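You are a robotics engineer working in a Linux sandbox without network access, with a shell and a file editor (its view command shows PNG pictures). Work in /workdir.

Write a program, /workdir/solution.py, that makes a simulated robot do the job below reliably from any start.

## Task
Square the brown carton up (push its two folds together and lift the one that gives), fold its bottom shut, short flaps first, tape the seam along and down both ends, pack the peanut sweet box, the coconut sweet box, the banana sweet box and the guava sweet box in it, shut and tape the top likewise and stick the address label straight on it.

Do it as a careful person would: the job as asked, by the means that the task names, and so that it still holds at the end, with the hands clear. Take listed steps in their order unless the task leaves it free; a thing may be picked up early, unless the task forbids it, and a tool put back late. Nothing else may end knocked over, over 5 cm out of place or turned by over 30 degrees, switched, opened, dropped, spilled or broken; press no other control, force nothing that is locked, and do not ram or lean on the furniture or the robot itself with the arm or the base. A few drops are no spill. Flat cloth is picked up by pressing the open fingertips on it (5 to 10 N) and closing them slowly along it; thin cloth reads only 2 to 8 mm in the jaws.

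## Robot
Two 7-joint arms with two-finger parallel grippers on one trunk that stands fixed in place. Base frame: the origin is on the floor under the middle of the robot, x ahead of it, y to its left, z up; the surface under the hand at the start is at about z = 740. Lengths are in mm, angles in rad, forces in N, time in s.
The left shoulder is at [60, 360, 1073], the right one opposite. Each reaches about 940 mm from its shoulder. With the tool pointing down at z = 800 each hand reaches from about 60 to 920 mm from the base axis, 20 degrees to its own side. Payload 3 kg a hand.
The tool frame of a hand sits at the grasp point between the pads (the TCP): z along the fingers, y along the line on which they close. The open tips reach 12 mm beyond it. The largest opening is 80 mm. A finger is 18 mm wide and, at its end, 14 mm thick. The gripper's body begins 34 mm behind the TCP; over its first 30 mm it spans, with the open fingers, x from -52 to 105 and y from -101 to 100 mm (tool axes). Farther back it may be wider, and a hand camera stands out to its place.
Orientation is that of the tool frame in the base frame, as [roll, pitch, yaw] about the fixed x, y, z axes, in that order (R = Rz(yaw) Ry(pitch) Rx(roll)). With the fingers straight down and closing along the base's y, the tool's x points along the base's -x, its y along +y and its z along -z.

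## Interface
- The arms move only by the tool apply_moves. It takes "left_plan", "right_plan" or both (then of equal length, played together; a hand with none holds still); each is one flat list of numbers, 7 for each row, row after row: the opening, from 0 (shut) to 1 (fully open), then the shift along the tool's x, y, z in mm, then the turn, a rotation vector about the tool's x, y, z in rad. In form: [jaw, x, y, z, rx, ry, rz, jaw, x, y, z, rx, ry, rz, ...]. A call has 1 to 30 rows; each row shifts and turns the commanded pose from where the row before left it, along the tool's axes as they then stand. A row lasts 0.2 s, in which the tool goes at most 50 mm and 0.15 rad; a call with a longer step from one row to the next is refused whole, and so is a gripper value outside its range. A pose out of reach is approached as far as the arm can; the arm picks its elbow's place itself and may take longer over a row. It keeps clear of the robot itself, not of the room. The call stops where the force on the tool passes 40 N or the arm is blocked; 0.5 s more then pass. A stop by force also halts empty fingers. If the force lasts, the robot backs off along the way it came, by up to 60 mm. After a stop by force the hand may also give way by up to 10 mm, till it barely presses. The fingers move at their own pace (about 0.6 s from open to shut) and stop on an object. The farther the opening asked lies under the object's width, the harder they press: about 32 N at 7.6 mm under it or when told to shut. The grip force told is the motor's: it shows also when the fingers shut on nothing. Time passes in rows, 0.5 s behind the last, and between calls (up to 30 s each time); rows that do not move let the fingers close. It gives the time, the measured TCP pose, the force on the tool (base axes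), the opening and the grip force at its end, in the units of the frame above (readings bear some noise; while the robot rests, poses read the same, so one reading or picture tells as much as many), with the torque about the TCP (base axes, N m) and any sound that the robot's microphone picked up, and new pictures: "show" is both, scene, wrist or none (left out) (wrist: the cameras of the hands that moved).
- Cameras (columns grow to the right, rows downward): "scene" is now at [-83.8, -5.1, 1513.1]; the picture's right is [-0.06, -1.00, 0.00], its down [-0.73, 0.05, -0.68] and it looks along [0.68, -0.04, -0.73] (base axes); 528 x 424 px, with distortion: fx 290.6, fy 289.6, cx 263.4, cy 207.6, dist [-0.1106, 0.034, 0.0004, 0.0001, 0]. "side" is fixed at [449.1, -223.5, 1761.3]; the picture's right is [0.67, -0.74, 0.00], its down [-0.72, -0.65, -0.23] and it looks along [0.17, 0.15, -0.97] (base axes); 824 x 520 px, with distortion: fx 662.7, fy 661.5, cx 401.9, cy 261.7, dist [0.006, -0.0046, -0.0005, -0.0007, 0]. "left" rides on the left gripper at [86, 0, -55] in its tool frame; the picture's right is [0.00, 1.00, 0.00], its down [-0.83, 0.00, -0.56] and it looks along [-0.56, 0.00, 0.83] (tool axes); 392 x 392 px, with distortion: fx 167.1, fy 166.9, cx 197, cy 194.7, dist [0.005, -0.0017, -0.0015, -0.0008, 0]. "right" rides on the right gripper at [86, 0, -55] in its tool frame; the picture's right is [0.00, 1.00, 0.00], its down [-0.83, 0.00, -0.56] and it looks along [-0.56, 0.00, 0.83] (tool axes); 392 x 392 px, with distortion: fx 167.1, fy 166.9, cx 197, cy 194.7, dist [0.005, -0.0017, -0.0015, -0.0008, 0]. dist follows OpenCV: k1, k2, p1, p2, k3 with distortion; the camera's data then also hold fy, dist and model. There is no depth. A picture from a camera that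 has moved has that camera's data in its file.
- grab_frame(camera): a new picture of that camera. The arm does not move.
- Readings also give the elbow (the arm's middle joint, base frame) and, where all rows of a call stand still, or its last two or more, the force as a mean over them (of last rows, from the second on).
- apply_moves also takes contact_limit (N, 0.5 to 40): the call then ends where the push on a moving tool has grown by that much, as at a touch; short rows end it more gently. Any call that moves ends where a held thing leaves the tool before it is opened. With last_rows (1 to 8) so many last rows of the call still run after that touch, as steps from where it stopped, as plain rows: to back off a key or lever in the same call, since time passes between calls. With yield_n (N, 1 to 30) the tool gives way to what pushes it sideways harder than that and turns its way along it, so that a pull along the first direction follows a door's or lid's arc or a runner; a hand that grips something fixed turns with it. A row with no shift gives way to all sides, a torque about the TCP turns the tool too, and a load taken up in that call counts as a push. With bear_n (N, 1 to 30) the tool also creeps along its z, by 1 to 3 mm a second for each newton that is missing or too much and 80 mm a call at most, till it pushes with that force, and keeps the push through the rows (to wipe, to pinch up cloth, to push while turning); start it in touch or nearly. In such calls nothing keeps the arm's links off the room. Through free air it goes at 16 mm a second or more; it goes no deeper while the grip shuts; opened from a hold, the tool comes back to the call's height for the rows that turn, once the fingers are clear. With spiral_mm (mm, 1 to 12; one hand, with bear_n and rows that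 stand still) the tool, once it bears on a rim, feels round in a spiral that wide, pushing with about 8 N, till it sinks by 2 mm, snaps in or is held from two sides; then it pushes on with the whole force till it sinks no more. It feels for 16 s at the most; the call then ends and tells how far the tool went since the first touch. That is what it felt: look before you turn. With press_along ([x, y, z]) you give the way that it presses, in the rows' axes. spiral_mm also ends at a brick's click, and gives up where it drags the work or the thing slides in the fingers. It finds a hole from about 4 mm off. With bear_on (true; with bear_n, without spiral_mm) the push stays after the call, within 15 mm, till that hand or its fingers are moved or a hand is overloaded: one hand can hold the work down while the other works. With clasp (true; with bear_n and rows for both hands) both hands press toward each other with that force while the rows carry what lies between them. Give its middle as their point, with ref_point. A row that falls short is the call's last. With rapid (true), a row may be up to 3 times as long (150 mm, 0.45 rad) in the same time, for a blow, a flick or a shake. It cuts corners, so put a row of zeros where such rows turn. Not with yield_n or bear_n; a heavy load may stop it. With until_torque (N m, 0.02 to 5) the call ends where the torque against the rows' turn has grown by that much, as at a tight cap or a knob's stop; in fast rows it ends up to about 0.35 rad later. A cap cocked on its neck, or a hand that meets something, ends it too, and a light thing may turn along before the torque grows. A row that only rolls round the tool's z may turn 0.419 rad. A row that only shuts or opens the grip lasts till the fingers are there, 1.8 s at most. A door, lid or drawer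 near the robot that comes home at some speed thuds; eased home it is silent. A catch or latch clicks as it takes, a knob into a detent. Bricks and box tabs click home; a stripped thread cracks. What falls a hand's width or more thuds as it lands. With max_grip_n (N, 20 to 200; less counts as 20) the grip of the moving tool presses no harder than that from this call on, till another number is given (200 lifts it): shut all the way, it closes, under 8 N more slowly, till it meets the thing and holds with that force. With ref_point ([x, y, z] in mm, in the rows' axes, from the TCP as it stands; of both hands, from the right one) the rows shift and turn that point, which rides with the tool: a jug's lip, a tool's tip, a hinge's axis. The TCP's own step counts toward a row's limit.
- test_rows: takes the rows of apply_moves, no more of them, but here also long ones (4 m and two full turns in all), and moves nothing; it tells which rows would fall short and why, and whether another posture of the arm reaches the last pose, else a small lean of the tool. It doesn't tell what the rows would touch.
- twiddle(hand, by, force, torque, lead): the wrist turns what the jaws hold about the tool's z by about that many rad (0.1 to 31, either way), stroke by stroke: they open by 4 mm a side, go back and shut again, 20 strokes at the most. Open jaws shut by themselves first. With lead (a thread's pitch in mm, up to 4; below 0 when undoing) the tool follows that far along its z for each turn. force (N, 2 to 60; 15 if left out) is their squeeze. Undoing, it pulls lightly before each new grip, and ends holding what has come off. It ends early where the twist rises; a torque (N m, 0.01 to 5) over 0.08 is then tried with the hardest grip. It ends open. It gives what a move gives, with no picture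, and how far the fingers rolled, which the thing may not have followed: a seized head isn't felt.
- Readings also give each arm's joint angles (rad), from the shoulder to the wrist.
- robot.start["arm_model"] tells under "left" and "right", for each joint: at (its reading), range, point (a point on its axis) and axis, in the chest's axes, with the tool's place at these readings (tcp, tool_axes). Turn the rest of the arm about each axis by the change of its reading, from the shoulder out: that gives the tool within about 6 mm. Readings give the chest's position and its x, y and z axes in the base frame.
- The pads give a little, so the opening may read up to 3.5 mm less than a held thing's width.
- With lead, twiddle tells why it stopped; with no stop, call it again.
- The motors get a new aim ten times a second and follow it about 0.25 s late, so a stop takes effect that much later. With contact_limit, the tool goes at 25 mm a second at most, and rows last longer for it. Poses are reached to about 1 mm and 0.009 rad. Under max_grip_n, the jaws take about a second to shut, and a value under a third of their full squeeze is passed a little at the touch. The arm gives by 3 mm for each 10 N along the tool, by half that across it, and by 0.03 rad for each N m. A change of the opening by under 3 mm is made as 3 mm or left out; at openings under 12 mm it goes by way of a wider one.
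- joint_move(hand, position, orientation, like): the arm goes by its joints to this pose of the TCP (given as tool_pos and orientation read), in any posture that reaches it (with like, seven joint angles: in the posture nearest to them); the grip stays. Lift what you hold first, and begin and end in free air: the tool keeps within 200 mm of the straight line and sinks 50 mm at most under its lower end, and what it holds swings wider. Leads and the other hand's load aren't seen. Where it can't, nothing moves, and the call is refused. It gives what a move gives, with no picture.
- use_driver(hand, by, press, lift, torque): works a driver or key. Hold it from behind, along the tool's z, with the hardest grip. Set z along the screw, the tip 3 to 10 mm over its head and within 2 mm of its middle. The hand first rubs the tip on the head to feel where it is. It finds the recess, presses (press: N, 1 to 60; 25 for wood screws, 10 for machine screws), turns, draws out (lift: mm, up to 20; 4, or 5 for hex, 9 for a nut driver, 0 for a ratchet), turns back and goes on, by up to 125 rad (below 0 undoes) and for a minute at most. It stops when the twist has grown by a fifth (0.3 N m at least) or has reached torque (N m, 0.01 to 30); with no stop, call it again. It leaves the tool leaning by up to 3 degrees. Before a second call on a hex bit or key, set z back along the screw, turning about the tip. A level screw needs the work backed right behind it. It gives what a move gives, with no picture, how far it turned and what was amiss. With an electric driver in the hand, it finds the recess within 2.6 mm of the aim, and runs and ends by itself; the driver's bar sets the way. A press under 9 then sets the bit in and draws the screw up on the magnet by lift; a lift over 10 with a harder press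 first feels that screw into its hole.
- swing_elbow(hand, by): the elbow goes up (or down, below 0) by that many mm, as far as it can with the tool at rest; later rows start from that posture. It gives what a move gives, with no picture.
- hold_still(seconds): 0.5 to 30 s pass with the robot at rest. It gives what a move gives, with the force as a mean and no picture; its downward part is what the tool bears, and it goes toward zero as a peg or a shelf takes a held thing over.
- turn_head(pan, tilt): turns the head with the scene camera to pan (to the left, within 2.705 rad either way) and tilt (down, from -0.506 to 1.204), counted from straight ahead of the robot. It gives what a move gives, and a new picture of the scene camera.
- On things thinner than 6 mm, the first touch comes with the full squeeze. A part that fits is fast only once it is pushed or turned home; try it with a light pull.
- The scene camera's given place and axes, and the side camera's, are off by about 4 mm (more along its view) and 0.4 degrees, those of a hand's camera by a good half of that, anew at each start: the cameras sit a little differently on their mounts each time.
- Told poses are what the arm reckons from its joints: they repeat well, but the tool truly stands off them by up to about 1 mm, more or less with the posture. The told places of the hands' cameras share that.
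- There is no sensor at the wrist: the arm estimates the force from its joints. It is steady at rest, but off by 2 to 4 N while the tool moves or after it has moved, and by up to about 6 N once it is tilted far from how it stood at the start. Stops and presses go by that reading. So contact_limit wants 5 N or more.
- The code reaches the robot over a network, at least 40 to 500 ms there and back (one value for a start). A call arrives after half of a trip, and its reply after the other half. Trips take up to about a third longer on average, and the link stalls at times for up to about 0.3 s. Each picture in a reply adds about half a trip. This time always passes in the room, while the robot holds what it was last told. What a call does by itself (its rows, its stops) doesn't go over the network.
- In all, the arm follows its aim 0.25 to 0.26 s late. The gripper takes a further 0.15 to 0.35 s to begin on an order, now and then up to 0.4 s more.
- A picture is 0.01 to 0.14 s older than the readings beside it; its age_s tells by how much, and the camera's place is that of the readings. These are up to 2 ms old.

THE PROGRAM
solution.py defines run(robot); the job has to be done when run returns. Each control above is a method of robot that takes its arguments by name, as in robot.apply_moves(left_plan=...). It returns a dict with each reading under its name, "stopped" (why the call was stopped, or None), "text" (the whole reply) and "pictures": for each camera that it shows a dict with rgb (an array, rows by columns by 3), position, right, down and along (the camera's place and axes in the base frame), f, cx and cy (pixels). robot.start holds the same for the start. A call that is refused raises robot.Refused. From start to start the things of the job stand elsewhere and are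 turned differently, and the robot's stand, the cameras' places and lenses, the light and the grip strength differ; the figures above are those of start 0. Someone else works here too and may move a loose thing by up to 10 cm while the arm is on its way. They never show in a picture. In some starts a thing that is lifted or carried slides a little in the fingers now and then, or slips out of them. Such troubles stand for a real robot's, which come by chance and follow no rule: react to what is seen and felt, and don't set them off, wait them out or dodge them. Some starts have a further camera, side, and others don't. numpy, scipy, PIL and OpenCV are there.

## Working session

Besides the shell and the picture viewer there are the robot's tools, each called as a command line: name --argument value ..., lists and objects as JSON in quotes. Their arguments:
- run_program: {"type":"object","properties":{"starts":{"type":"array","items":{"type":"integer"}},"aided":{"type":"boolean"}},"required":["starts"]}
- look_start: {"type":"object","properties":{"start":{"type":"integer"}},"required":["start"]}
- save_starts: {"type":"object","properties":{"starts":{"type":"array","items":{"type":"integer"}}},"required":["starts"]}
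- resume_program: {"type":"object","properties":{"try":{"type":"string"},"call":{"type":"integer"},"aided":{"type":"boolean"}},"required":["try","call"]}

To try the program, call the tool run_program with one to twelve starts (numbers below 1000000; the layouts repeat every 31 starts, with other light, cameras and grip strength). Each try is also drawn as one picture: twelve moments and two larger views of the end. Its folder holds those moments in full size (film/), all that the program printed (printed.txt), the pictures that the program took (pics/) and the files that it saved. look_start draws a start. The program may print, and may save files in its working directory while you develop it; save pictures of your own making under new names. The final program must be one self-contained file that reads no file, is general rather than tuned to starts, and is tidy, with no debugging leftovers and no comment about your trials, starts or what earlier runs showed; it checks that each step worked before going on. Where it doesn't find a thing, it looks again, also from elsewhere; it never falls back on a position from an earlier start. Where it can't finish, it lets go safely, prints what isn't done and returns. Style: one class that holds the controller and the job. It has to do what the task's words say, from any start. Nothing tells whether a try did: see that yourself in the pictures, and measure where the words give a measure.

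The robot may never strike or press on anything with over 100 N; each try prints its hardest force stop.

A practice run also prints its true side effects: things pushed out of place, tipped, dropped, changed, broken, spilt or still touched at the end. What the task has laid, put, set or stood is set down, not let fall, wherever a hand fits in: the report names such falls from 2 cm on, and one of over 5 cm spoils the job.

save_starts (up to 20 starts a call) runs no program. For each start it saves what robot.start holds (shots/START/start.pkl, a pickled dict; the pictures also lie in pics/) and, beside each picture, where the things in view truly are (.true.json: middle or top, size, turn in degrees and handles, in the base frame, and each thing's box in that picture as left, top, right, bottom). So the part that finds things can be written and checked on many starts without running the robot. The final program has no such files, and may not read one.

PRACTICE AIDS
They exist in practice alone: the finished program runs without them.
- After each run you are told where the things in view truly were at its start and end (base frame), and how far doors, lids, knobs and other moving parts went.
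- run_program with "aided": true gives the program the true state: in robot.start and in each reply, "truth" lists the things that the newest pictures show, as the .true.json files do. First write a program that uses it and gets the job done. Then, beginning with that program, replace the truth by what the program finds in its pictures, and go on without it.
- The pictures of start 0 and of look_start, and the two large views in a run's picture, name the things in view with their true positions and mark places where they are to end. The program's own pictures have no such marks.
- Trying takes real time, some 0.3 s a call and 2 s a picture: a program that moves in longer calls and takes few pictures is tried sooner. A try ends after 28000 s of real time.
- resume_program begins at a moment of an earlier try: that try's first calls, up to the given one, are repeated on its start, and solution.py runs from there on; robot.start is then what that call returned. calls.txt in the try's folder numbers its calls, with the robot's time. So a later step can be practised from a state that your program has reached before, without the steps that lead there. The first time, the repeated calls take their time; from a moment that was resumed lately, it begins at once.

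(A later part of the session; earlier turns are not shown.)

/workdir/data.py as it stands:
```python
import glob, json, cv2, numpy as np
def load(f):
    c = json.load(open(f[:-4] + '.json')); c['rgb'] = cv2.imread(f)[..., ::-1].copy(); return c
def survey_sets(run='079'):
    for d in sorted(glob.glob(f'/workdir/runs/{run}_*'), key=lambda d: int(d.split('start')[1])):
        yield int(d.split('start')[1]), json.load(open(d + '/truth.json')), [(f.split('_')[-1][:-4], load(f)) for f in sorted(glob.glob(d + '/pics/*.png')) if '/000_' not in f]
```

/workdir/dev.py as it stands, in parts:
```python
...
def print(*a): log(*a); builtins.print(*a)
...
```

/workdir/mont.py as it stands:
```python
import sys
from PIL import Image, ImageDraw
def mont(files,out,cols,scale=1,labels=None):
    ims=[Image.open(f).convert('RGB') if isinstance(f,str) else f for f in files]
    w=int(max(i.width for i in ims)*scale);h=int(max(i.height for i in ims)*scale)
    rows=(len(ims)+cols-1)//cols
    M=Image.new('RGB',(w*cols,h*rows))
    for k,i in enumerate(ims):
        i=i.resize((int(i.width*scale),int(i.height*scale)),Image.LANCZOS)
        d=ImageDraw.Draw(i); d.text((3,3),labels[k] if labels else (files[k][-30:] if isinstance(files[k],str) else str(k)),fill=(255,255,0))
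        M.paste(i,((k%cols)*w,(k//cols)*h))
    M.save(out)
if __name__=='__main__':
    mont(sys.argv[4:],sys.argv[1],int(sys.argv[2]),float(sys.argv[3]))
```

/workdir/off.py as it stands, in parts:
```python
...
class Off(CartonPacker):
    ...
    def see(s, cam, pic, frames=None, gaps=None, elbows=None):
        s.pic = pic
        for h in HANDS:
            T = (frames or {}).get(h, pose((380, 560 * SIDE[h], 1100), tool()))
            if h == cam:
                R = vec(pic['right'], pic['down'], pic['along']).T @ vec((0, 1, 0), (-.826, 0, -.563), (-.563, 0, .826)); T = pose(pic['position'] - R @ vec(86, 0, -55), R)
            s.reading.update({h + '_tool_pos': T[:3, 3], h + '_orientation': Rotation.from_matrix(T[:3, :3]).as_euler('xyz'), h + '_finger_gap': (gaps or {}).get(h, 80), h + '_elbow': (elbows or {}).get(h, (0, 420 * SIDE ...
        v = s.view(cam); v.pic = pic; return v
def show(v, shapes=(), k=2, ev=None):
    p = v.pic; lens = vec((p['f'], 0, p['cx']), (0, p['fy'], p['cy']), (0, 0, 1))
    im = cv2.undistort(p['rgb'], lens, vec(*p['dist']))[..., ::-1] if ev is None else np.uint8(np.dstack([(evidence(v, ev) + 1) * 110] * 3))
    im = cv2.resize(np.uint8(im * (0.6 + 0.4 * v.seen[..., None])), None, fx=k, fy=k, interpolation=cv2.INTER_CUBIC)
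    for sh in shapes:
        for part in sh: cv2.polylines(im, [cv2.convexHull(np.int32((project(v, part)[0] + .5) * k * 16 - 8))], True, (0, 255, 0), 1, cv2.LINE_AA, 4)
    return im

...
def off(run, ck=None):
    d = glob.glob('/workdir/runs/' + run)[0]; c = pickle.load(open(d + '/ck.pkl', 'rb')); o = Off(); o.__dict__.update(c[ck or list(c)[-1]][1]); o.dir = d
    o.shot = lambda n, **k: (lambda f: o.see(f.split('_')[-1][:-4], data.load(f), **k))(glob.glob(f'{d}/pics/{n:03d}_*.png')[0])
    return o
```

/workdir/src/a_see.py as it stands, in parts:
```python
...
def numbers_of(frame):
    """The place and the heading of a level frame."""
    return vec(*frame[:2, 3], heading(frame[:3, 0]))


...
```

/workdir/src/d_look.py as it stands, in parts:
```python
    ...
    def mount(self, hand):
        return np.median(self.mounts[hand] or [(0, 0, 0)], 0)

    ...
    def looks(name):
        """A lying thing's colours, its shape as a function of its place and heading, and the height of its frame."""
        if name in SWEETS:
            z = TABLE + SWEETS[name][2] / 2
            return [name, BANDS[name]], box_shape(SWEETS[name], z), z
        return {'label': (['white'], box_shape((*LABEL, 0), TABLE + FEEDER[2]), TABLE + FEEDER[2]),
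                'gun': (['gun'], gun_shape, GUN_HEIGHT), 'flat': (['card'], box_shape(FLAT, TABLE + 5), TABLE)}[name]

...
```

```bash
cd /workdir
for s in 110 118; do grep -v -E "^    (right|left)" runs/104_start$s/out.txt | sed -n '/STEP banana/,/STEP guava/p' | cut -c1-200; done; grep -h "lies_inside" runs/10[14]_*/out.txt | awk '{print $3, $NF}' | sort | awk '{a[$1]=a[$1]" "$2} END{for(k in a) print k, a[k]}'
```

```text
STEP banana call 733 t 1058
  #736 see guava True 0.96 [707.3 204.5] 108.2 err [-0.7  0.5] 0.2
  #736 see banana True 0.98 [694.4  75.3] 0.4 err [-0.6  0.3] 0.4
  #739 confirm:745<take_sweet:1402 banana [ 0.8 -0.7 -0.4] 0.95
  #742 confirm:745<take_sweet:1404 banana [ 1.3 -1.1 -0.5] 0.96
TROUBLE 746 take_sweet:1409<pack:1481 stopped in row 6 (left hand): the held thing left the tool
  #768 fit_carton:781<fit_carton:1700 card [ 568.1 -192.1   -0.3  -44.8  -42.1   10.9    3.9] 0.91
      err [ 0.6 -0.1  0.5] -0.3 th=90 kB=90 kt=-43 fB=90 ft=-42 lB=90 lt=0 rt=-0
  #771 lies_inside:1471<lies_inside:1724 banana [ 617.8 -181.8   -1.8] 0.60
    [('pea', [56.0, -4.0, 766.0], -3.0, 0), ('coc', [-49.0, -10.0, 764.0], -1.0, 0)]
STEP guava call 771 t 1102
STEP banana call 459 t 624
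  #462 see guava True 0.94 [608.7 163.3] -1.8 err [-1.3  0.3] 0.2
  #462 see banana True 0.95 [605.   57.6] -7.8 err [-1.  -0.4] 0.2
  #465 see guava True 0.95 [608.5 163.1] -1.9 err [-1.5  0.1] 0.1
  #465 see banana True 0.95 [604.7  57.6] -7.5 err [-1.3 -0.4] 0.5
  #468 confirm:745<take_sweet:1402 banana [3.9 1.5 0. ] 0.93
  #471 confirm:745<take_sweet:1404 banana [ 3.5  1.3 -1.3] 0.90
TROUBLE 475 take_sweet:1409<set_aside:1435 stopped in row 6 (left hand): the held thing left the tool
  #496 fit_carton:781<fit_carton:1700 card [ 562.5 -190.1    0.3  -42.9  -40.3    9.2    4.9] 0.90
      err [-0.3 -1.1  0.5] 0.4 th=90 kB=90 kt=-42 fB=90 ft=-42 lt=1 rt=0
  #499 lies_inside:1471<lies_inside:1724 banana [ 612.3 -178.5   -6.8] 0.43
    [('pea', [56.0, 4.0, 766.0], -179.0, 0), ('coc', [-54.0, -5.0, 764.0], -179.0, 0)]
STEP guava call 499 t 662
peanut  0.92 0.95 0.95 0.97 0.99 0.99 0.99 0.99 0.99 0.99 0.99 0.99 0.99 0.99 1.00
guava  -0.44 0.95 0.95 0.95 0.96 0.96 0.96 0.97 0.97 0.97 0.97 0.97 0.97 0.97 0.98
coconut  -0.79 0.56 0.57 0.64 0.69 0.70 0.70 0.79 0.81 0.83 0.84 0.85 0.85 0.90 0.90
banana  0.43 0.60 0.98 0.98 0.99 0.99 0.99 0.99 0.99 0.99 0.99 0.99 0.99 1.00
```

```bash
cd /workdir; grep -h "MOVED red" runs/104_start11[01469]/out.txt runs/101_start10[68]/out.txt | cut -c1-140; for s in 114 116; do ls runs/104_start$s/pics | grep png | tail -22 | tr '\n' ' '; echo; done
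```

```text
  MOVED red tape gun [ 676. -544.  822.]@443.8 -> [ 686. -567.  769.]@446.0 yaw -12.0 tilt 0
  MOVED red tape gun [ 649. -471. 1108.]@None -> [ 752. -284.  769.]@531.4 yaw -153.0 tilt 0
  MOVED red tape gun [ 752. -284.  769.]@606.0 -> [ 760. -348.  769.]@609.0 yaw -153.0 tilt 0
  MOVED red tape gun [ 757. -347.  769.]@710.5 -> [ 735. -584.  769.]@717.5 yaw -78.0 tilt 0
  MOVED red tape gun [ 735. -584.  769.]@717.5 -> [ 714. -617.  769.]@724.5 yaw 4.0 tilt 0
  MOVED red tape gun [ 673. -545.  823.]@861.4 -> [ 711. -619.  769.]@864.7 yaw 10.0 tilt 0
  MOVED red tape gun [ 674. -547.  823.]@1386.5 -> [ 711. -622.  769.]@1389.9 yaw 10.0 tilt 0
  MOVED red tape gun [ 650. -470. 1106.]@None -> [ 748. -267.  769.]@525.5 yaw -167.0 tilt 0
  MOVED red tape gun [ 748. -267.  769.]@613.1 -> [ 749. -300.  769.]@615.9 yaw -159.0 tilt 0
  MOVED red tape gun [ 749. -300.  769.]@615.9 -> [ 752. -320.  769.]@618.3 yaw -159.0 tilt 0
  MOVED red tape gun [ 751. -319.  769.]@642.4 -> [ 749. -464.  769.]@649.5 yaw -87.0 tilt 0
  MOVED red tape gun [ 749. -464.  769.]@649.5 -> [ 718. -605.  769.]@657.5 yaw 1.0 tilt 0
  MOVED red tape gun [ 718. -605.  769.]@657.5 -> [ 715. -619.  769.]@659.4 yaw 9.0 tilt 0
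  MOVED red tape gun [ 678. -546.  824.]@808.6 -> [ 716. -619.  769.]@812.2 yaw 9.0 tilt 0
  MOVED red tape gun [ 679. -546.  824.]@972.6 -> [ 717. -621.  769.]@976.1 yaw 9.0 tilt 0
  MOVED red tape gun [ 680. -550.  825.]@1542.4 -> [ 718. -624.  769.]@1546.1 yaw 9.0 tilt 0
  MOVED red tape gun [ 623. -629.  769.]@556.7 -> [ 610. -595.  769.]@559.4 yaw 3.0 tilt 0
  MOVED red tape gun [ 650. -470.  929.]@704.1 -> [ 565. -511.  786.]@710.9 yaw -7.0 tilt 90
  MOVED red tape gun [ 801. -604.  769.]@338.9 -> [ 769. -594.  769.]@340.4 yaw 35.0 tilt 0
  MOVED red tape gun [ 649. -469. 1106.]@None -> [ 809. -359.  789.]@410.0 yaw -170.0 tilt 90
  MOVED red tape gun [ 556. -532.  822.]@548.2 -> [ 551. -596.  770.]@551.3 yaw -1.0 tilt 1
  MOVED red tape gun [ 562. -537.  819.]@686.2 -> [ 561. -600.  769.]@689.1 yaw -2.0 tilt 0
  MOVED red tape gun [ 567. -540.  820.]@875.8 -> [ 566. -603.  769.]@878.7 yaw -3.0 tilt 0
  MOVED red tape gun [ 772. -689.  769.]@539.6 -> [ 770. -722.  769.]@542.1 yaw 6.0 tilt 0
  MOVED red tape gun [ 769. -722.  769.]@559.8 -> [ 728. -669.  769.]@563.7 yaw 6.0 tilt 0
  MOVED red tape gun [ 768. -646.  769.]@464.3 -> [ 727. -630.  769.]@466.4 yaw -13.0 tilt 0
  MOVED red tape gun [ 727. -629.  769.]@507.3 -> [ 717. -596.  769.]@509.9 yaw -25.0 tilt 0
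  MOVED red tape gun [ 650. -471.  927.]@642.6 -> [ 708. -574.  789.]@649.6 yaw -28.0 tilt 8
  MOVED red tape gun [ 708. -574.  789.]@649.6 -> [ 717. -597.  770.]@651.3 yaw -25.0 tilt 0
  MOVED red tape gun [ 650. -470.  927.]@1154.2 -> [ 707. -575.  788.]@1161.1 yaw -28.0 tilt 7
  MOVED red tape gun [ 707. -575.  788.]@1161.1 -> [ 717. -597.  769.]@1163.6 yaw -25.0 tilt 0
  MOVED red tape gun [ 716. -599.  769.]@1189.2 -> [ 770. -649.  769.]@1192.0 yaw -14.0 tilt 0
783_left.png 788_right.png 794_right.png 799_right.png 804_right.png 826_left.png 827_right.png 830_right.png 833_scene.png 834_scene.png 835_scene.png 836_scene.png 837_scene.png 838_scene.png 841_left.png 846_left.png 851_left.png 856_left.png 861_right.png 866_right.png 871_right.png 876_right.png 
523_left.png 528_right.png 535_right.png 540_right.png 545_right.png 566_left.png 567_right.png 571_right.png 574_scene.png 575_scene.png 576_scene.png 577_scene.png 578_scene.png 579_scene.png 582_left.png 587_left.png 592_left.png 597_left.png 602_right.png 609_right.png 614_right.png 619_right.png 
```

```bash
cd /workdir; a=runs/104_start114/pics; b=runs/104_start116/pics; python3 mont.py v/m.png 3 1 $a/830_right.png $a/876_right.png $a/838_scene.png $b/571_right.png $b/614_right.png $b/579_scene.png
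```

```text
(no output)
```

View /workdir/v/m.png

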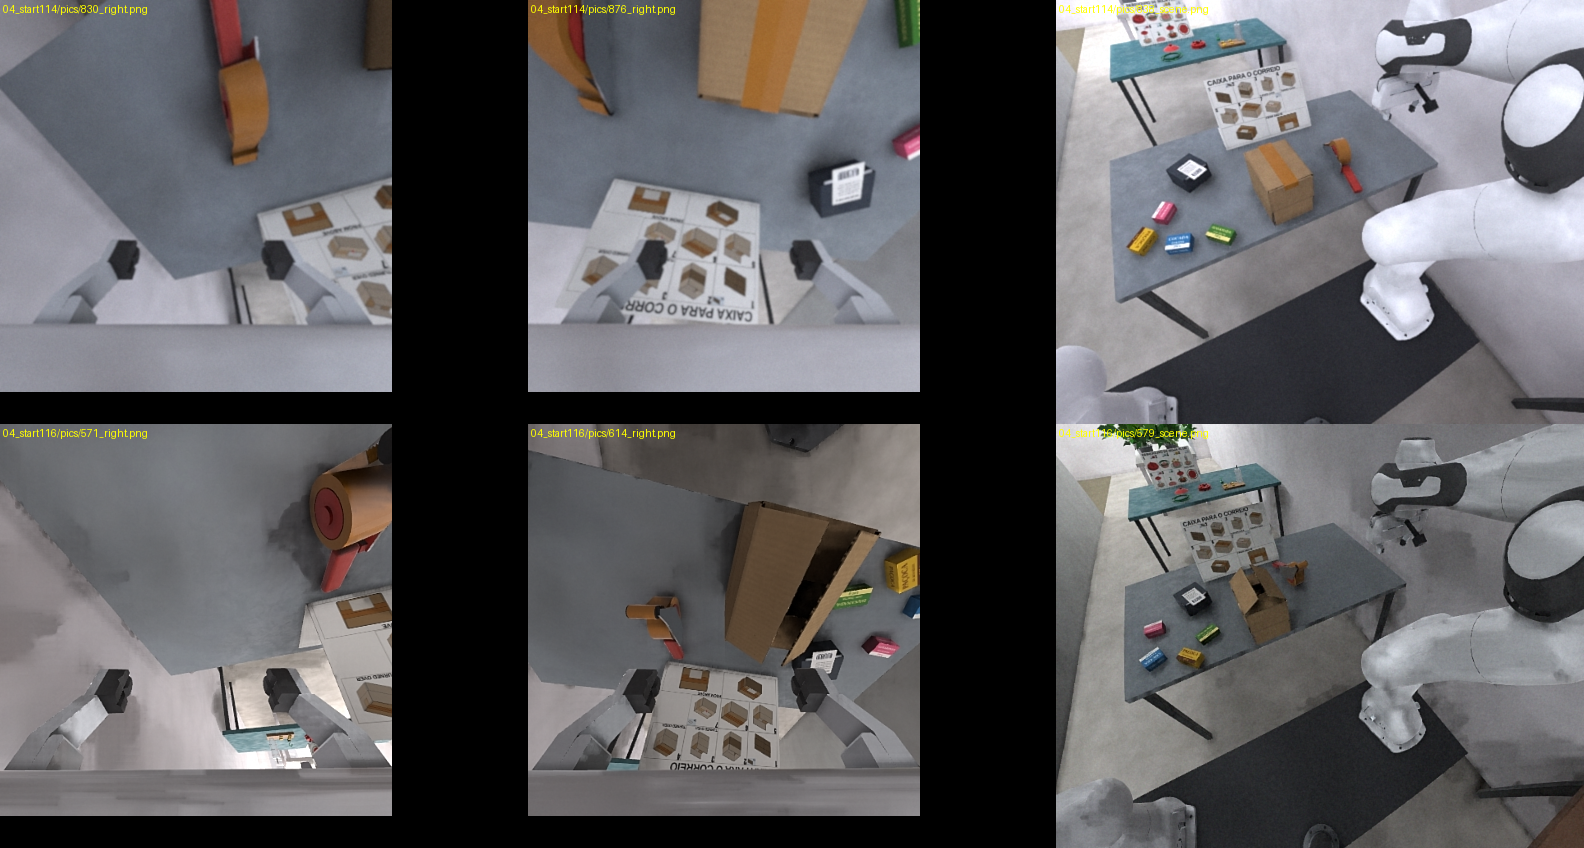

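```bash
cd /workdir
grep -E "see guava|fit_carton|TROUBLE" runs/104_start112/out.txt | cut -c1-140 | sed -n '1,8p;30,44p'; echo; grep -E "guava|TROUBLE" runs/104_start115/out.txt | cut -c1-140 | sed -n '6,16p'; echo;  grep -E "label|TROUBLE" runs/104_start118/out.txt | cut -c1-140 | tail -8; grep -E "confirm.*gun|TROUBLE" runs/104_start110/out.txt | cut -c1-140 | sed -n '7,16p'; grep -B3 -A8 "TROUBLE 43" runs/104_start120/out.txt | cut -c1-140
```

```text
  #9 see guava True 0.90 [688.8 198.1] 82.4 err [-3.2  3.1] 0.4
  #20 see guava False 0.22 [688.8 198.1] 82.4 err [-3.2  3.1] 0.4
  #23 see guava False 0.18 [688.8 198.1] 82.4 err [-3.2  3.1] 0.4
  #26 see guava False 0.40 [688.8 198.1] 82.4 err [-3.2  3.1] 0.4
  #29 see guava False 0.38 [688.8 198.1] 82.4 err [-3.2  3.1] 0.4
  #33 see guava True 0.90 [688.8 198.1] 82.4 err [-3.2  3.1] 0.4
  #36 see guava False 0.31 [688.8 198.1] 82.4 err [-3.2  3.1] 0.4
  #40 see guava True 0.90 [688.8 198.1] 82.4 err [-3.2  3.1] 0.4
  #167 see guava False 0.30 [688.8 198.1] 84.1 err [-3.2  3.1] 2.1
  #170 see guava False 0.29 [688.8 198.1] 84.1 err [-3.2  3.1] 2.1
  #174 see guava True 0.91 [688.8 198.1] 84.2 err [-3.2  3.1] 2.2
  #177 see guava False 0.30 [688.8 198.1] 84.2 err [-3.2  3.1] 2.2
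  #181 see guava True 0.91 [688.8 198.1] 84.2 err [-3.2  3.1] 2.2
  #184 see guava False 0.29 [688.8 198.1] 84.2 err [-3.2  3.1] 2.2
  #188 see guava True 0.91 [688.8 198.1] 84.2 err [-3.2  3.1] 2.2
  #191 see guava False 0.22 [688.8 198.1] 84.2 err [-3.2  3.1] 2.2
  #195 see guava True 0.91 [688.8 198.1] 84.2 err [-3.2  3.1] 2.2
TROUBLE 195 find:739<survey:758 the guava cannot be seen clearly
  #220 see guava True 0.91 [688.8 198.3] 84.1 err [-3.2  3.3] 2.1
  #231 see guava False 0.04 [688.8 198.3] 84.1 err [-3.2  3.3] 2.1
  #234 see guava False 0.41 [688.8 198.3] 84.1 err [-3.2  3.3] 2.1
  #237 see guava False 0.38 [688.8 198.3] 84.1 err [-3.2  3.3] 2.1
  #240 see guava False 0.29 [688.8 198.3] 84.1 err [-3.2  3.3] 2.1

  #36 see guava True 0.94 [771.8   5.9] 13.5 err [1.8 4.9] -1.5
  #41 see guava True 0.85 [768.9   3.4] 12.2 err [-1.1  2.4] -2.8
  #62 see guava True 0.95 [769.3   3.4] 14.2 err [-0.7  2.4] -0.8
  #67 confirm:745<drag:874 guava [   4.8 -101.9   22. ] 0.99
TROUBLE 67 confirm:747<drag:874 the guava has been moved
  #86 see guava True 0.94 [773.7   6.7] 12.9 err [3.7 5.7] -2.1
  #91 see guava True 0.95 [769.4   3.4] 14.6 err [-0.6  2.4] -0.4
  #96 confirm:745<drag:874 guava [   5.6 -103.3   19.6] 1.00
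TROUBLE 96 confirm:747<drag:874 the guava has been moved
  #115 see guava True 0.93 [772.4   6.2] 12.7 err [2.4 5.2] -2.3
  #120 see guava True 0.95 [769.7   3. ] 14.3 err [-0.3  2. ] -0.7

  #785 confirm:745<take_label:1525 white [ 8.  -2.1 -0.6] 0.96
  #788 confirm:745<take_label:1527 white [11.1 -2.6 -1. ] 0.75
TROUBLE 788 confirm:747<take_label:1527 the label has been moved
  #812 see label True 0.93 [713.  176.6] -0.0 err [-2.  -0.4] -0.0
  #815 confirm:745<take_label:1525 white [ 7.8 -2.2 -1.4] 0.97
  #818 confirm:745<take_label:1527 white [12.5 -3.3 -0.7] 0.76
TROUBLE 818 confirm:747<take_label:1527 the label has been moved
[coconut #405 take_sweet:1403 stopped in row 9 (left hand): the force on the tool changed by as much as w] [banana #475 take_sweet:1409 stop
TROUBLE 348 run_tape:1277<run_tape:1720 stopped in row 5 (right hand): the held thing left the tool
  #410 confirm:745<drag:874 gun [ 0.7 -3.   1.8] 0.81
  #433 confirm:745<grip_gun:1145 gun [-0.9 -0.7 -0.3] 0.96
  #436 confirm:745<grip_gun:1147 gun [  7.3 -13.7 -25.9] 0.99
TROUBLE 436 confirm:747<grip_gun:1147 the gun has been moved
  #465 confirm:745<grip_gun:1145 gun [-0.8 -0.4 -0.2] 0.96
  #468 confirm:745<grip_gun:1147 gun [  7.5 -14.8 -27.4] 0.99
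TROUBLE 468 confirm:747<grip_gun:1147 the gun has been moved
  #498 confirm:745<grip_gun:1145 gun [-0.2 -0.5 -0.2] 0.96
  #501 confirm:745<grip_gun:1147 gun [ 0.5 -0.1 -1.9] 0.89
  MOVED peanut sweet box [545.  35. 759.]@None -> [554.  15. 759.]@48.0 yaw 92.0 tilt 0
  MOVED peanut sweet box [554.  15. 759.]@48.0 -> [569. -17. 759.]@None yaw 93.0 tilt 0
  #43 confirm:745<take_sweet:1402 peanut [ 24.7 -53.6  -0.1] 0.84
TROUBLE 43 confirm:747<take_sweet:1402 the peanut has been moved
    left [542.3  42.8 848. ] [0.318, 0.442, 0.26, 2.115, -0.197, 0.607, -0.806]
    right [ 429.7 -459.4 1060.2] [-0.073, -0.503, -0.178, 2.595, -0.098, 1.047, -0.18]
  MOVED peanut sweet box [569. -17. 759.]@None -> [579. -38. 759.]@50.0 yaw 92.0 tilt 0
  #62 see banana True 0.93 [684.9 -63.8] 115.2 err [0.9 2.2] -0.8
  #62 see flat True 0.96 [ 743.2 -336.2] -64.6 
  #67 see coconut True 0.86 [652.3 147.5] -4.1 err [-0.7  1.5] 0.9
  #67 see banana True 0.89 [684.8 -65.1] 116.5 err [0.8 0.9] 0.5
  #67 see guava True 0.94 [696.6  56.4] 149.5 err [-1.4  1.4] 0.5
```

```bash
cd /workdir; cat pic.py; grep -E "fit_carton|   err" runs/104_start112/out.txt | cut -c1-140 | head -14; cat > /tmp/t1.py <<'E'
exec(open('off.py').read())
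import subprocess
def picof(run,call): return subprocess.run(['python3','pic.py',run,str(call)],capture_output=True,text=True).stdout.split()[0]
ims=[]
for run,call,names,ck,gap in (('104_start112',29,['guava','white'],'trouble1',80),('104_start112',456,['card'],'trouble3',48),('104_start115',67,['guava','white'],'trouble1',16),('104_start118',698,['white'],'trouble3',24)):
    o=off(run,ck); f=picof(run,call); cam=f.split('_')[-1][:-4]; print(f,{k:np.exp(v) for k,v in o.greys.items()},o.mount(cam),len(o.mounts[cam]))
    v=o.see(cam,data.load(f),gaps={cam:gap}); print(np.exp(o.greys[cam]))
    n={'guava':'guava','white':'label'}.get(names[0]); sh=[o.looks(n)[1](*numbers_of(o.places[n]))] if n else []
    ims.append(np.vstack([show(v,sh,k=1),show(v,k=1,ev=names)]))
cv2.imwrite('v/m.png',np.hstack(ims))
E
python3 /tmp/t1.py
```

```text
"""pic.py run call [call..]: picture files taken by these calls"""
import sys,glob,json,re
def at(run, call):
    d=glob.glob('/workdir/runs/'+run)[0]
    t=float([l.split()[1] for l in open(d+'/calls.txt') if l.split() and l.split()[0]==str(call)][0])
    lines=[l.split() for l in open(d+'/calls.txt') if l.split() and l.split()[0].isdigit()]
    k=sum(1 for l in lines if int(l[0])<=call and l[3] in('grab_frame','turn_head'))
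    fs=[f for f in sorted(glob.glob(d+'/pics/*.png')) if not f.split('/')[-1].startswith('000')]
    return fs[k-1]
if __name__=='__main__': print(*[at(sys.argv[1],int(c)) for c in sys.argv[2:]])
  #405 fit_carton:781<fit_carton:1700 card [ 608.3 -328.3  -85.5   85.9] 0.95
      err [-3.6  1.2 -0.1] 3.5 th=89 kB=0 kt=0 fB=1 lB=0 lt=-0 rB=0 rt=0
  #413 fit_carton:781<fit_carton:1700 card [ 608.7 -328.6  -85.8   86.2] 0.95
  #413 fit_carton:781<fit_carton:1700 card [ 517.  -227.5  -77.5] 0.61
      err [-3.1  1.  -0.1] 3.2 th=89 kB=0 kt=0 fB=1 lB=0 lt=-0 rB=0 rt=0
  #438 fit_carton:781<fit_carton:1700 card [ 537.3  -98.4 -152.4   73.2] 0.67
  #438 fit_carton:781<fit_carton:1700 card [ 595.3 -161.6    2.8] 0.96
      err [ -3.2   3.4 -47.8] 2.8 th=88 kB=0 kt=0 fB=1 ft=1 lB=0 rB=-0 rt=0
  #449 fit_carton:781<fit_carton:1700 card [519.4 -76.5 -10.1  41.4 -22.1 -58.3 -53.8] 0.65
  #453 fit_carton:781<fit_carton:1700 card [ 602.5 -160.6    0.9  -51.1  -42.2    4.     2.9] 0.94
  #457 fit_carton:781<fit_carton:1700 card [522.5 -81.4 -16.3  36.5 -22.8 -56.9 -67.1] 0.66
TROUBLE 457 fit_carton:788<fit_carton:1700 the carton does not stand as it should
  #477 fit_carton:781<fit_carton:1700 card [ 601.5 -159.3    0.7  -49.8  -43.     7.3   -1.4] 0.94
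  #481 fit_carton:781<fit_carton:1700 card [496.9 -74.3  15.9 -45.3 -20.  -19.5 -32.2] 0.58
/workdir/runs/104_start112/pics/032_left.png {'scene': array([ 94.277,  98.097, 102.584], dtype=float32), 'right': array([103.336, 110.923, 115.103], dtype=float32), 'left': array([100., 103., 108.])} [ 2.065 -0.895  1.209] 2
[100. 103. 108.]
/workdir/runs/104_start112/pics/488_left.png {'scene': array([ 94.241,  97.997, 102.582], dtype=float32), 'right': array([104.882, 112.424, 116.677], dtype=float32), 'left': array([100., 103., 108.])} [ 1.978 -1.011  1.332] 5
[100. 103. 108.]
/workdir/runs/104_start115/pics/078_left.png {'scene': array([118.746, 122.057, 128.803], dtype=float32), 'right': array([116.7  , 120.99 , 127.093], dtype=float32), 'left': array([62.006, 65.748, 74.83 ], dtype=float32)} [-2.106 -1.563  7.901] 7
[61.956 65.647 74.764]
/workdir/runs/104_start118/pics/749_left.png {'scene': array([103.977, 110.281, 112.587], dtype=float32), 'right': array([111.007, 115.681, 120.846], dtype=float32), 'left': array([ 95.909,  99.747, 102.202], dtype=float32)} [-0.204  2.302  3.484] 17
[ 95.82   99.568 102.119]
```

View /workdir/v/m.png

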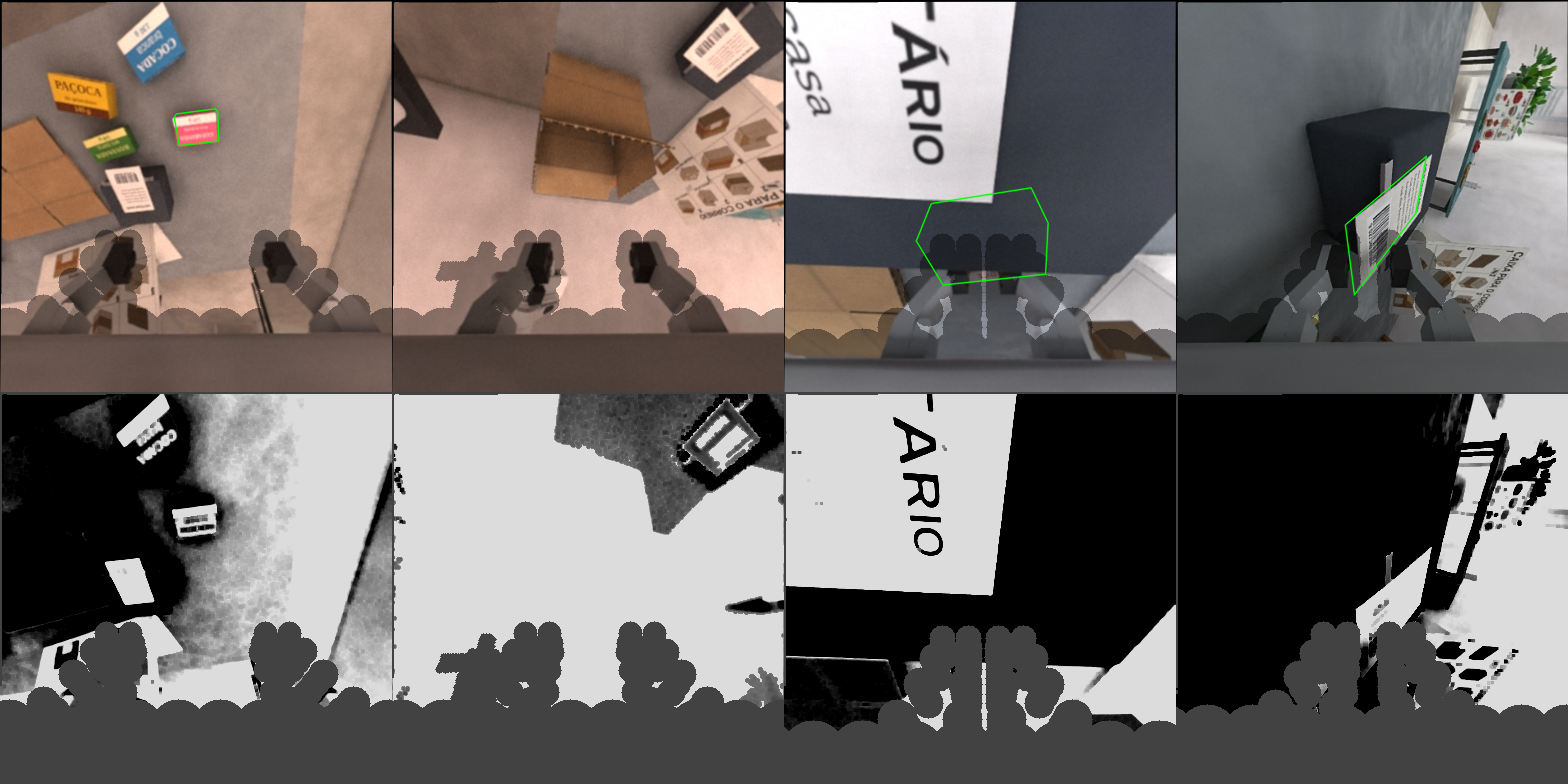

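```bash
cd /workdir; grep -E "TROUBLE|tape |gun " runs/104_start117/out.txt | cut -c1-260 | sed -n '8,20p'; grep -A2 -m1 TROUBLE runs/104_start117/out.txt | cut -c1-400; echo; grep -E "TROUBLE|  tape |gun (up|after)|has_slid" runs/104_start119/out.txt | cut -c1-170;  echo; for s in 120:770 121:666; do awk -v c=${s#*:} '$1>=c-8 && $1<=c+3' runs/104_start${s%:*}/moves.txt | cut -c1-140; done
```

```text
  tape True rrrrrrrrrrrrrrs
  #393 gun after in_gun [-42.2 -17.5   7. ] centre [-0.3 -0.2  0.5] handle [-93.4 -16.9  -0.3] droop -0.5 29.1
  MOVED red tape gun [ 490. -441.  824.]@692.7 -> [ 485. -484.  769.]@696.1 yaw 24.0 tilt 0
STEP return_gun call 416 t 708
  #419 see gun True 0.94 [ 486.2 -484.4] 24.1 err [ 1.2 -0.4] 0.1
TROUBLE 574 confirm:747<take_sweet:1404 the guava has been moved
  #692 see gun True 0.93 [ 485.3 -484.9] 23.7 err [ 0.3 -0.9] -0.3
  #706 confirm:745<grip_gun:1145 gun [-1.6 -0.7  0.3] 0.98
  #709 confirm:745<grip_gun:1147 gun [-1.4 -0.1  0.5] 0.99
TROUBLE 713 take_gun:1222<take_gun:1717 stopped in row 28 (right hand): the held thing left the tool
  MOVED red tape gun [ 485. -485.  769.]@1239.7 -> [ 543. -399.  769.]@1252.2 yaw -47.0 tilt 0
  #736 see gun True 0.95 [ 542.5 -400.1] -48.4 err [-0.5 -1.1] -1.4
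  #739 see gun True 0.96 [ 542.9 -400.3] -48.0 err [-0.1 -1.3] -1.0
TROUBLE 574 confirm:747<take_sweet:1404 the guava has been moved
    left [429.1 244.3 776.2] [0.621, 0.298, -0.218, 2.712, 0.428, 0.148, -2.44]
    right [ 437.3 -375.6 1141.3] [0.34, -0.74, -0.536, 2.58, 0.25, 1.084, -1.422]

  #367 gun_has_slid:1240<take_gun:1225 handle [ 0.6 -1.6 -0.6] 0.95
  #368 gun up in_gun [-41.3 -17.5   7. ] centre [-0.5 -0.3 -0.3] handle [-94.5 -17.2  -1.2] droop -0.6 31.5
  tape False rrrrrrrrrrr
  #398 gun after in_gun [-41.3 -17.5   7. ] centre [ 5.6 -0.4  3.8] handle [-87.8 -17.4  -7.3] droop -6.7 31.9
  #399 gun_has_slid:1240<tape:1307 handle [-5.7 12.1 -0.6] 0.98
  #403 gun_has_slid:1240<put_gun_down:1247 handle [ 1.6 -0.5  0.6] 0.98
TROUBLE 417 tape:1315<persist:1597 the tape gun has slid in the fingers
  #477 gun_has_slid:1240<take_gun:1225 handle [ 0.1 -0.7 -0.5] 0.96
  #478 gun up in_gun [-39.3 -17.5   7. ] centre [-0.1 -0.5 -0.5] handle [-93.2 -17.3  -1.2] droop -0.4 32.2
  tape False rrrrrrrrrrrrs
  #508 gun after in_gun [-39.3 -17.5   7. ] centre [ 6.1  0.2 -1.4] handle [-87.5 -17.3  -2.7] droop -0.8 32.1
  #509 gun_has_slid:1240<tape:1307 handle [-3.5  7.1 -0.7] 0.97
  #513 gun_has_slid:1240<put_gun_down:1247 handle [-0.1  0.1  0.6] 0.97
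TROUBLE 528 tape:1315<persist:1597 the tape gun has slid in the fingers
TROUBLE 555 hold_seam:1132<tape:1305 stopped in row 12 (left hand): the force on the tool passed its limit at 56 N 
TROUBLE 583 hold_seam:1132<tape:1305 stopped in row 12 (left hand): the force on the tool passed its limit at 58 N 
  #634 gun_has_slid:1240<take_gun:1225 handle [-4.7 -0.9 -0.6] 0.95
  #635 gun up in_gun [-47.4 -17.5   7. ] centre [-1.6 -0.   6. ] handle [-95.4 -18.1   4.1] droop -1.1 32.3
  tape False rrrrrrrrrs
  #665 gun after in_gun [-47.4 -17.5   7. ] centre [2.8 0.7 4.7] handle [-90.6 -17.6   3.4] droop -0.8 31.8
  #666 gun_has_slid:1240<tape:1307 handle [-9.7  5.5 -0.2] 0.98
  #670 gun_has_slid:1240<put_gun_down:1247 handle [ 0.3 -0.  -0.1] 0.98
TROUBLE 685 tape:1315<persist:1597 the tape gun has slid in the fingers

764 t=1119 take_label:1524<lay_label:1535 l[792 -38 834] F[-0.3  0.4 -1.8] g25.3 
767 t=1122 take_label:1526<lay_label:1535 l[821 -37 823] F[-1.2 -1.  -3.2] g24.1 
770 t=1124 take_label:1528<lay_label:1535 l[824 -38 833] F[-0.1  0.  -1.3] g0.2 
772 t=1126 retreat:556<persist:1601 l[824 -38 833] F[-0.3  0.3 -3.1] g16.2 
660 t=914 take_label:1524<lay_label:1535 l[735 210 834] F[ 0.6 -1.1  2.3] g23.7 
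663 t=916 take_label:1526<lay_label:1535 l[765 210 823] F[ 0.6 -0.3  1.9] g23.7 
666 t=918 take_label:1528<lay_label:1535 l[768 210 833] F[-1.4  0.9  5.7] g0.2 
668 t=920 retreat:556<persist:1601 l[768 210 832] F[0.6 0.7 1.6] g16.1 
```

```bash
cd /workdir; grep -A2 -E "TROUBLE 7[3-9]" runs/104_start117/out.txt | cut -c1-330 | head -16; awk '$1>=736 && $1<=795' runs/104_start117/moves.txt | cut -c1-110 | head -32; echo;  awk '$1>=366 && $1<=400 || $1>=478 && $1<=509' runs/104_start119/moves.txt | cut -c1-170 | sed 's/<run_tape:[0-9]*//'; grep -A8 "TROUBLE 770" runs/104_start120/out.txt | cut -c1-150
```

```text
TROUBLE 755 look_at:701<find:731 out of reach: right hand would fall short: row 4, 5, 6, 7, 8, 9, 10, 11, 12 (row 4: joint 5, 6 at its end (1 is at the shoulder); short by 23.0 mm and 0.017 rad; another posture of the arm reaches the last pose)
    left [ 434.    14.2 1146.6] [0.965, -0.403, -0.248, 2.47, 0.337, 0.56, -0.749]
    right [ 456.2 -518.8  836.1] [-0.356, 0.417, -0.276, 2.243, -2.36, -0.476, 1.422]
TROUBLE 766 <lambda>:553<retreat:556 out of reach: right hand would fall short: row 3, 4, 5, 6 (row 3: joint 5, 6 at its end (1 is at the shoulder); short by 23.0 mm and 0.017 rad; another posture of the arm reaches the last pose)
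    left [ 426.3   35.6 1179.7] [0.953, -0.499, -0.262, 2.461, 0.265, 0.658, -0.698]
    right [ 447.  -523.   875.6] [-0.276, 0.328, -0.367, 2.248, -2.456, -0.55, 1.522]
TROUBLE 769 park:540<retreat:559 out of reach: right hand would fall short: row 2, 3, 4, 5, 6, 7, 8 (row 2: joint 5, 6 at its end (1 is at the shoulder); short by 34.0 mm and 0.0 rad; another posture of the arm reaches the last pose)
    left [ 430.8  340.8 1064.7] [0.227, -0.548, -0.164, 2.618, -0.096, 1.07, 0.138]
    right [ 447.  -522.9  875.3] [-0.274, 0.328, -0.367, 2.248, -2.456, -0.55, 1.522]
TROUBLE 770 park:540<carton_views:766 out of reach: right hand would fall short: row 2, 3, 4, 5, 6, 7, 8 (row 2: joint 5, 6 at its end (1 is at the shoulder); short by 34.0 mm and 0.0 rad; another posture of the arm reaches the last pose)
    left [ 430.8  340.8 1064.7] [0.227, -0.548, -0.164, 2.618, -0.096, 1.07, 0.138]
    right [ 447.  -522.9  875.3] [-0.274, 0.328, -0.367, 2.248, -2.456, -0.55, 1.522]
TROUBLE 781 <lambda>:553<retreat:556 out of reach: right hand would fall short: row 1, 2, 3, 4 (row 1: joint 5, 6 at its end (1 is at the shoulder); short by 20.0 mm and 0.0 rad; another posture of the arm reaches the last pose)
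    left [ 430.3  340.5 1104.7] [0.225, -0.585, -0.152, 2.541, -0.091, 1.183, 0.136]
    right [ 437.3 -527.4  912.9] [-0.836, 0.239, 0.269, 2.213, -2.841, -0.571, 1.895]
TROUBLE 784 park:540<retreat:559 out of reach: right hand would fall short: row 1, 2, 3, 4, 5, 6, 7 (row 1: joint 5, 6 at its end (1 is at the shoulder); short by 34.0 mm and 0.0 rad; another posture of the arm reaches the last pose)
738 t=1283 look_at:701<find:731 r[ 558 -400 1046] F[-0.3  1.2  0.1] g79.7 
742 t=1289 grip_gun:1144<slide_gun:1172 r[ 502 -381  820] F[-1.1  0.5  2.1] g47.8 
745 t=1293 grip_gun:1146<slide_gun:1172 r[ 503 -382  775] F[-1.3 -0.3  1.5] g47.8 
748 t=1296 grip_gun:1149<slide_gun:1172 r[ 503 -382  775] F[-1.3  0.4  1.2] g22.1 
750 t=1303 slide_gun:1173<bring_gun:1185 r[ 456 -518  775] F[1.  2.3 1. ] g22.1 
752 t=1305 release_gun:1153<slide_gun:1174 r[ 456 -518  775] F[-0.9  1.2  1.1] g48.0 
754 t=1308 release_gun:1154<slide_gun:1174 r[ 456 -518  836] F[-0.9  0.7  1.6] g48.0 
755 t=1308 look_at:701<find:731 r[ 456 -518  836] F[-0.9  0.7  1.6] g48.0 
757 t=1311 retreat:556<persist:1601 l[ 434   14 1146] F[ 1.8 -0.8 -1.1] g56.4 
759 t=1313 <lambda>:552<retreat:556 l[ 426   35 1180] F[ 1.9 -1.2 -0.4] g56.4 
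761 t=1314 <lambda>:553<retreat:556 l[ 426   35 1179] F[ 2.5 -1.5 -1. ] g56.4 
763 t=1317 retreat:556<persist:1601 r[ 456 -518  836] F[-0.4  0.5  0.6] g64.1 
765 t=1319 <lambda>:552<retreat:556 r[ 447 -523  875] F[-0.2  0.  -0.5] g64.1 
766 t=1319 <lambda>:553<retreat:556 r[ 447 -523  875] F[-0.2  0.  -0.5] g64.1 
768 t=1323 park:540<retreat:559 l[ 430  340 1064] F[-0.9 -0.9  0.3] g56.4 
769 t=1323 park:540<retreat:559 r[ 447 -522  875] F[-0.5 -0.4  1.1] g64.1 
770 t=1323 park:540<carton_views:766 r[ 447 -522  875] F[-0.5 -0.4  1.1] g64.1 
772 t=1326 retreat:556<persist:1601 l[ 430  340 1064] F[-0.7 -0.9  0.2] g72.5 
774 t=1328 <lambda>:552<retreat:556 l[ 430  340 1104] F[ 0.6 -0.5 -0.7] g72.5 
776 t=1330 <lambda>:553<retreat:556 l[ 430  340 1104] F[ 0.4 -0.6 -0.6] g72.5 
778 t=1332 retreat:556<persist:1601 r[ 446 -522  875] F[-0.7 -0.4  1. ] g79.9 
780 t=1335 <lambda>:552<retreat:556 r[ 437 -527  912] F[-0.2  0.8  0.9] g79.9 
781 t=1335 <lambda>:553<retreat:556 r[ 437 -527  912] F[-0.2  0.8  0.9] g79.9 
783 t=1337 park:540<retreat:559 l[ 430  340 1064] F[-0.5 -0.6 -0.2] g72.5 
784 t=1337 park:540<retreat:559 r[ 437 -527  912] F[-2.   0.8  0.9] g79.9 
785 t=1337 park:540<carton_views:766 r[ 437 -527  912] F[-2.   0.8  0.9] g79.9 
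787 t=1340 retreat:556<persist:1601 l[ 430  340 1064] F[-0.4 -0.5 -0.1] g79.9 
789 t=1342 <lambda>:552<retreat:556 l[ 429  340 1104] F[ 0.6 -0.9 -0.9] g79.9 
791 t=1344 <lambda>:553<retreat:556 l[ 429  340 1104] F[ 0.9 -1.  -1.2] g79.9 
793 t=1347 retreat:556<persist:1601 r[ 437 -527  913] F[-2.   0.3  1.3] g79.9 
794 t=1347 <lambda>:552<retreat:556 r[ 437 -527  913] F[-2.   0.3  1.3] g79.9 
795 t=1347 <lambda>:553<retreat:556 r[ 437 -527  913] F[-2.   0.3  1.3] g79.9 

366 t=484 take_gun:1224<take_gun:1717 r[ 631 -493 1146] F[ 0.8 -2.6 -7.4] g22.0 
370 t=488 run_tape:1277 r[ 633 -264 1057] F[-0.5 -1.4 -4.8] g22.0 
372 t=490 run_tape:1279 r[ 612 -264 1061] F[ 6.6 -1.4 -7.2] g22.0 rip
374 t=493 run_tape:1279 r[ 611 -264 1108] F[-0.7 -4.1 -5.6] g22.0 rip
376 t=495 run_tape:1280 r[ 606 -264 1117] F[ 0.9 -2.4 -6.4] g22.0 
378 t=498 run_tape:1281 r[ 544 -263 1116] F[ 1.5 -3.7  5. ] g22.0 rip rip
380 t=503 run_tape:1284 l[ 494 -199  942] F[-1.3 -0.3  0.3] g79.9 
382 t=505 run_tape:1285 l[ 495 -200  933] F[-3.5  1.3 15.9] g79.9 
386 t=518 run_tape:1286 r[ 278 -260 1077] F[ 1.2 -5.1 -1.6] g22.3 rip rip rip rip rip rip rip
389 t=522 run_tape:1295 r[ 242 -259 1044] F[ 6.  -1.3  1.7] g25.9 
391 t=524 run_tape:1297 r[ 251 -259 1036] F[ 1.  -3.6 -2.2] g25.6 
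393 t=526 run_tape:1297 r[ 252 -260 1012] F[ 4.   0.1 -2.2] g25.2 
395 t=527 run_tape:1298 r[ 238 -260 1009] F[ 15.3   0.8 -13. ] g28.4 
397 t=530 run_tape:1299 l[ 496  -50 1034] F[-0.7 -2.3  1.2] g79.9 r[ 352 -260 1167] F[-1.  -2.9 -6.6] g22.0 
480 t=622 run_tape:1277 r[ 634 -268 1055] F[-1.  -1.4 -3.6] g22.0 
482 t=625 run_tape:1279 r[ 613 -268 1059] F[ 4.6 -3.5 -7.4] g22.0 rip
484 t=628 run_tape:1279 r[ 613 -267 1106] F[ 2.2 -4.6 -5.8] g22.0 rip
486 t=629 run_tape:1280 r[ 608 -267 1114] F[ 0.4 -3.1 -6.3] g22.0 
488 t=633 run_tape:1281 r[ 546 -265 1114] F[ 0.2 -3.4  6.5] g22.0 rip rip
490 t=638 run_tape:1284 l[ 496 -202  942] F[-1.5 -1.5  0.8] g79.9 
492 t=640 run_tape:1285 l[ 495 -203  933] F[-2.3 -0.9 15.3] g79.9 
496 t=652 run_tape:1286 r[ 281 -261 1075] F[ 0.4 -3.  -0.4] g22.3 rip rip rip rip rip rip rip
499 t=657 run_tape:1295 r[ 246 -260 1041] F[ 3.1 -2.3  0.2] g24.1 
501 t=658 run_tape:1297 r[ 253 -260 1033] F[-4.8 -3.2 -4.4] g23.4 
503 t=660 run_tape:1297 r[ 254 -261 1009] F[-3.7 -1.9 -6.7] g23.4 
505 t=662 run_tape:1298 r[ 243 -262 1007] F[ 20.7  -0.9 -16. ] g24.1 
507 t=665 run_tape:1299 l[ 498  -51 1033] F[-1.  -2.1  0.2] g79.9 r[ 354 -262 1165] F[-1.6 -2.5 -6.6] g22.0 rip snap
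TROUBLE 770 take_label:1528<lay_label:1535 stopped in row 2 (left hand): the force on the tool passed its limit at 40 N 
    left [824.8 -38.6 833.9] [0.654, 1.173, -0.319, 1.068, -1.215, 0.255, 0.183]
    right [ 429.3 -458.7 1059.8] [-0.29, -0.497, 0.028, 2.599, 0.016, 1.042, -0.272]
  #791 fit_carton:781<fit_carton:1700 card [ 606.4 -181.5    0.7  131.7  132.2  113.1  121.3] 0.91
      err [0.5 0.1 0.5] 0.6 th=90 kB=90 kt=90 fB=90 ft=90 lB=90 lt=90 rt=90
  #794 see label True 0.87 [868.5 -37.8] -0.1 err [-1.5  0.2] -0.1
  #797 confirm:745<take_label:1525 white [ 1.9  0.7 -0.5] 0.94
  #800 confirm:745<take_label:1527 white [ 3.  -0.2 -0.7] 0.83
  #811 fit_carton:781<fit_carton:1700 card [ 606.6 -179.5    0.5   95.7   89.9   88.8   89.4] 0.93
```

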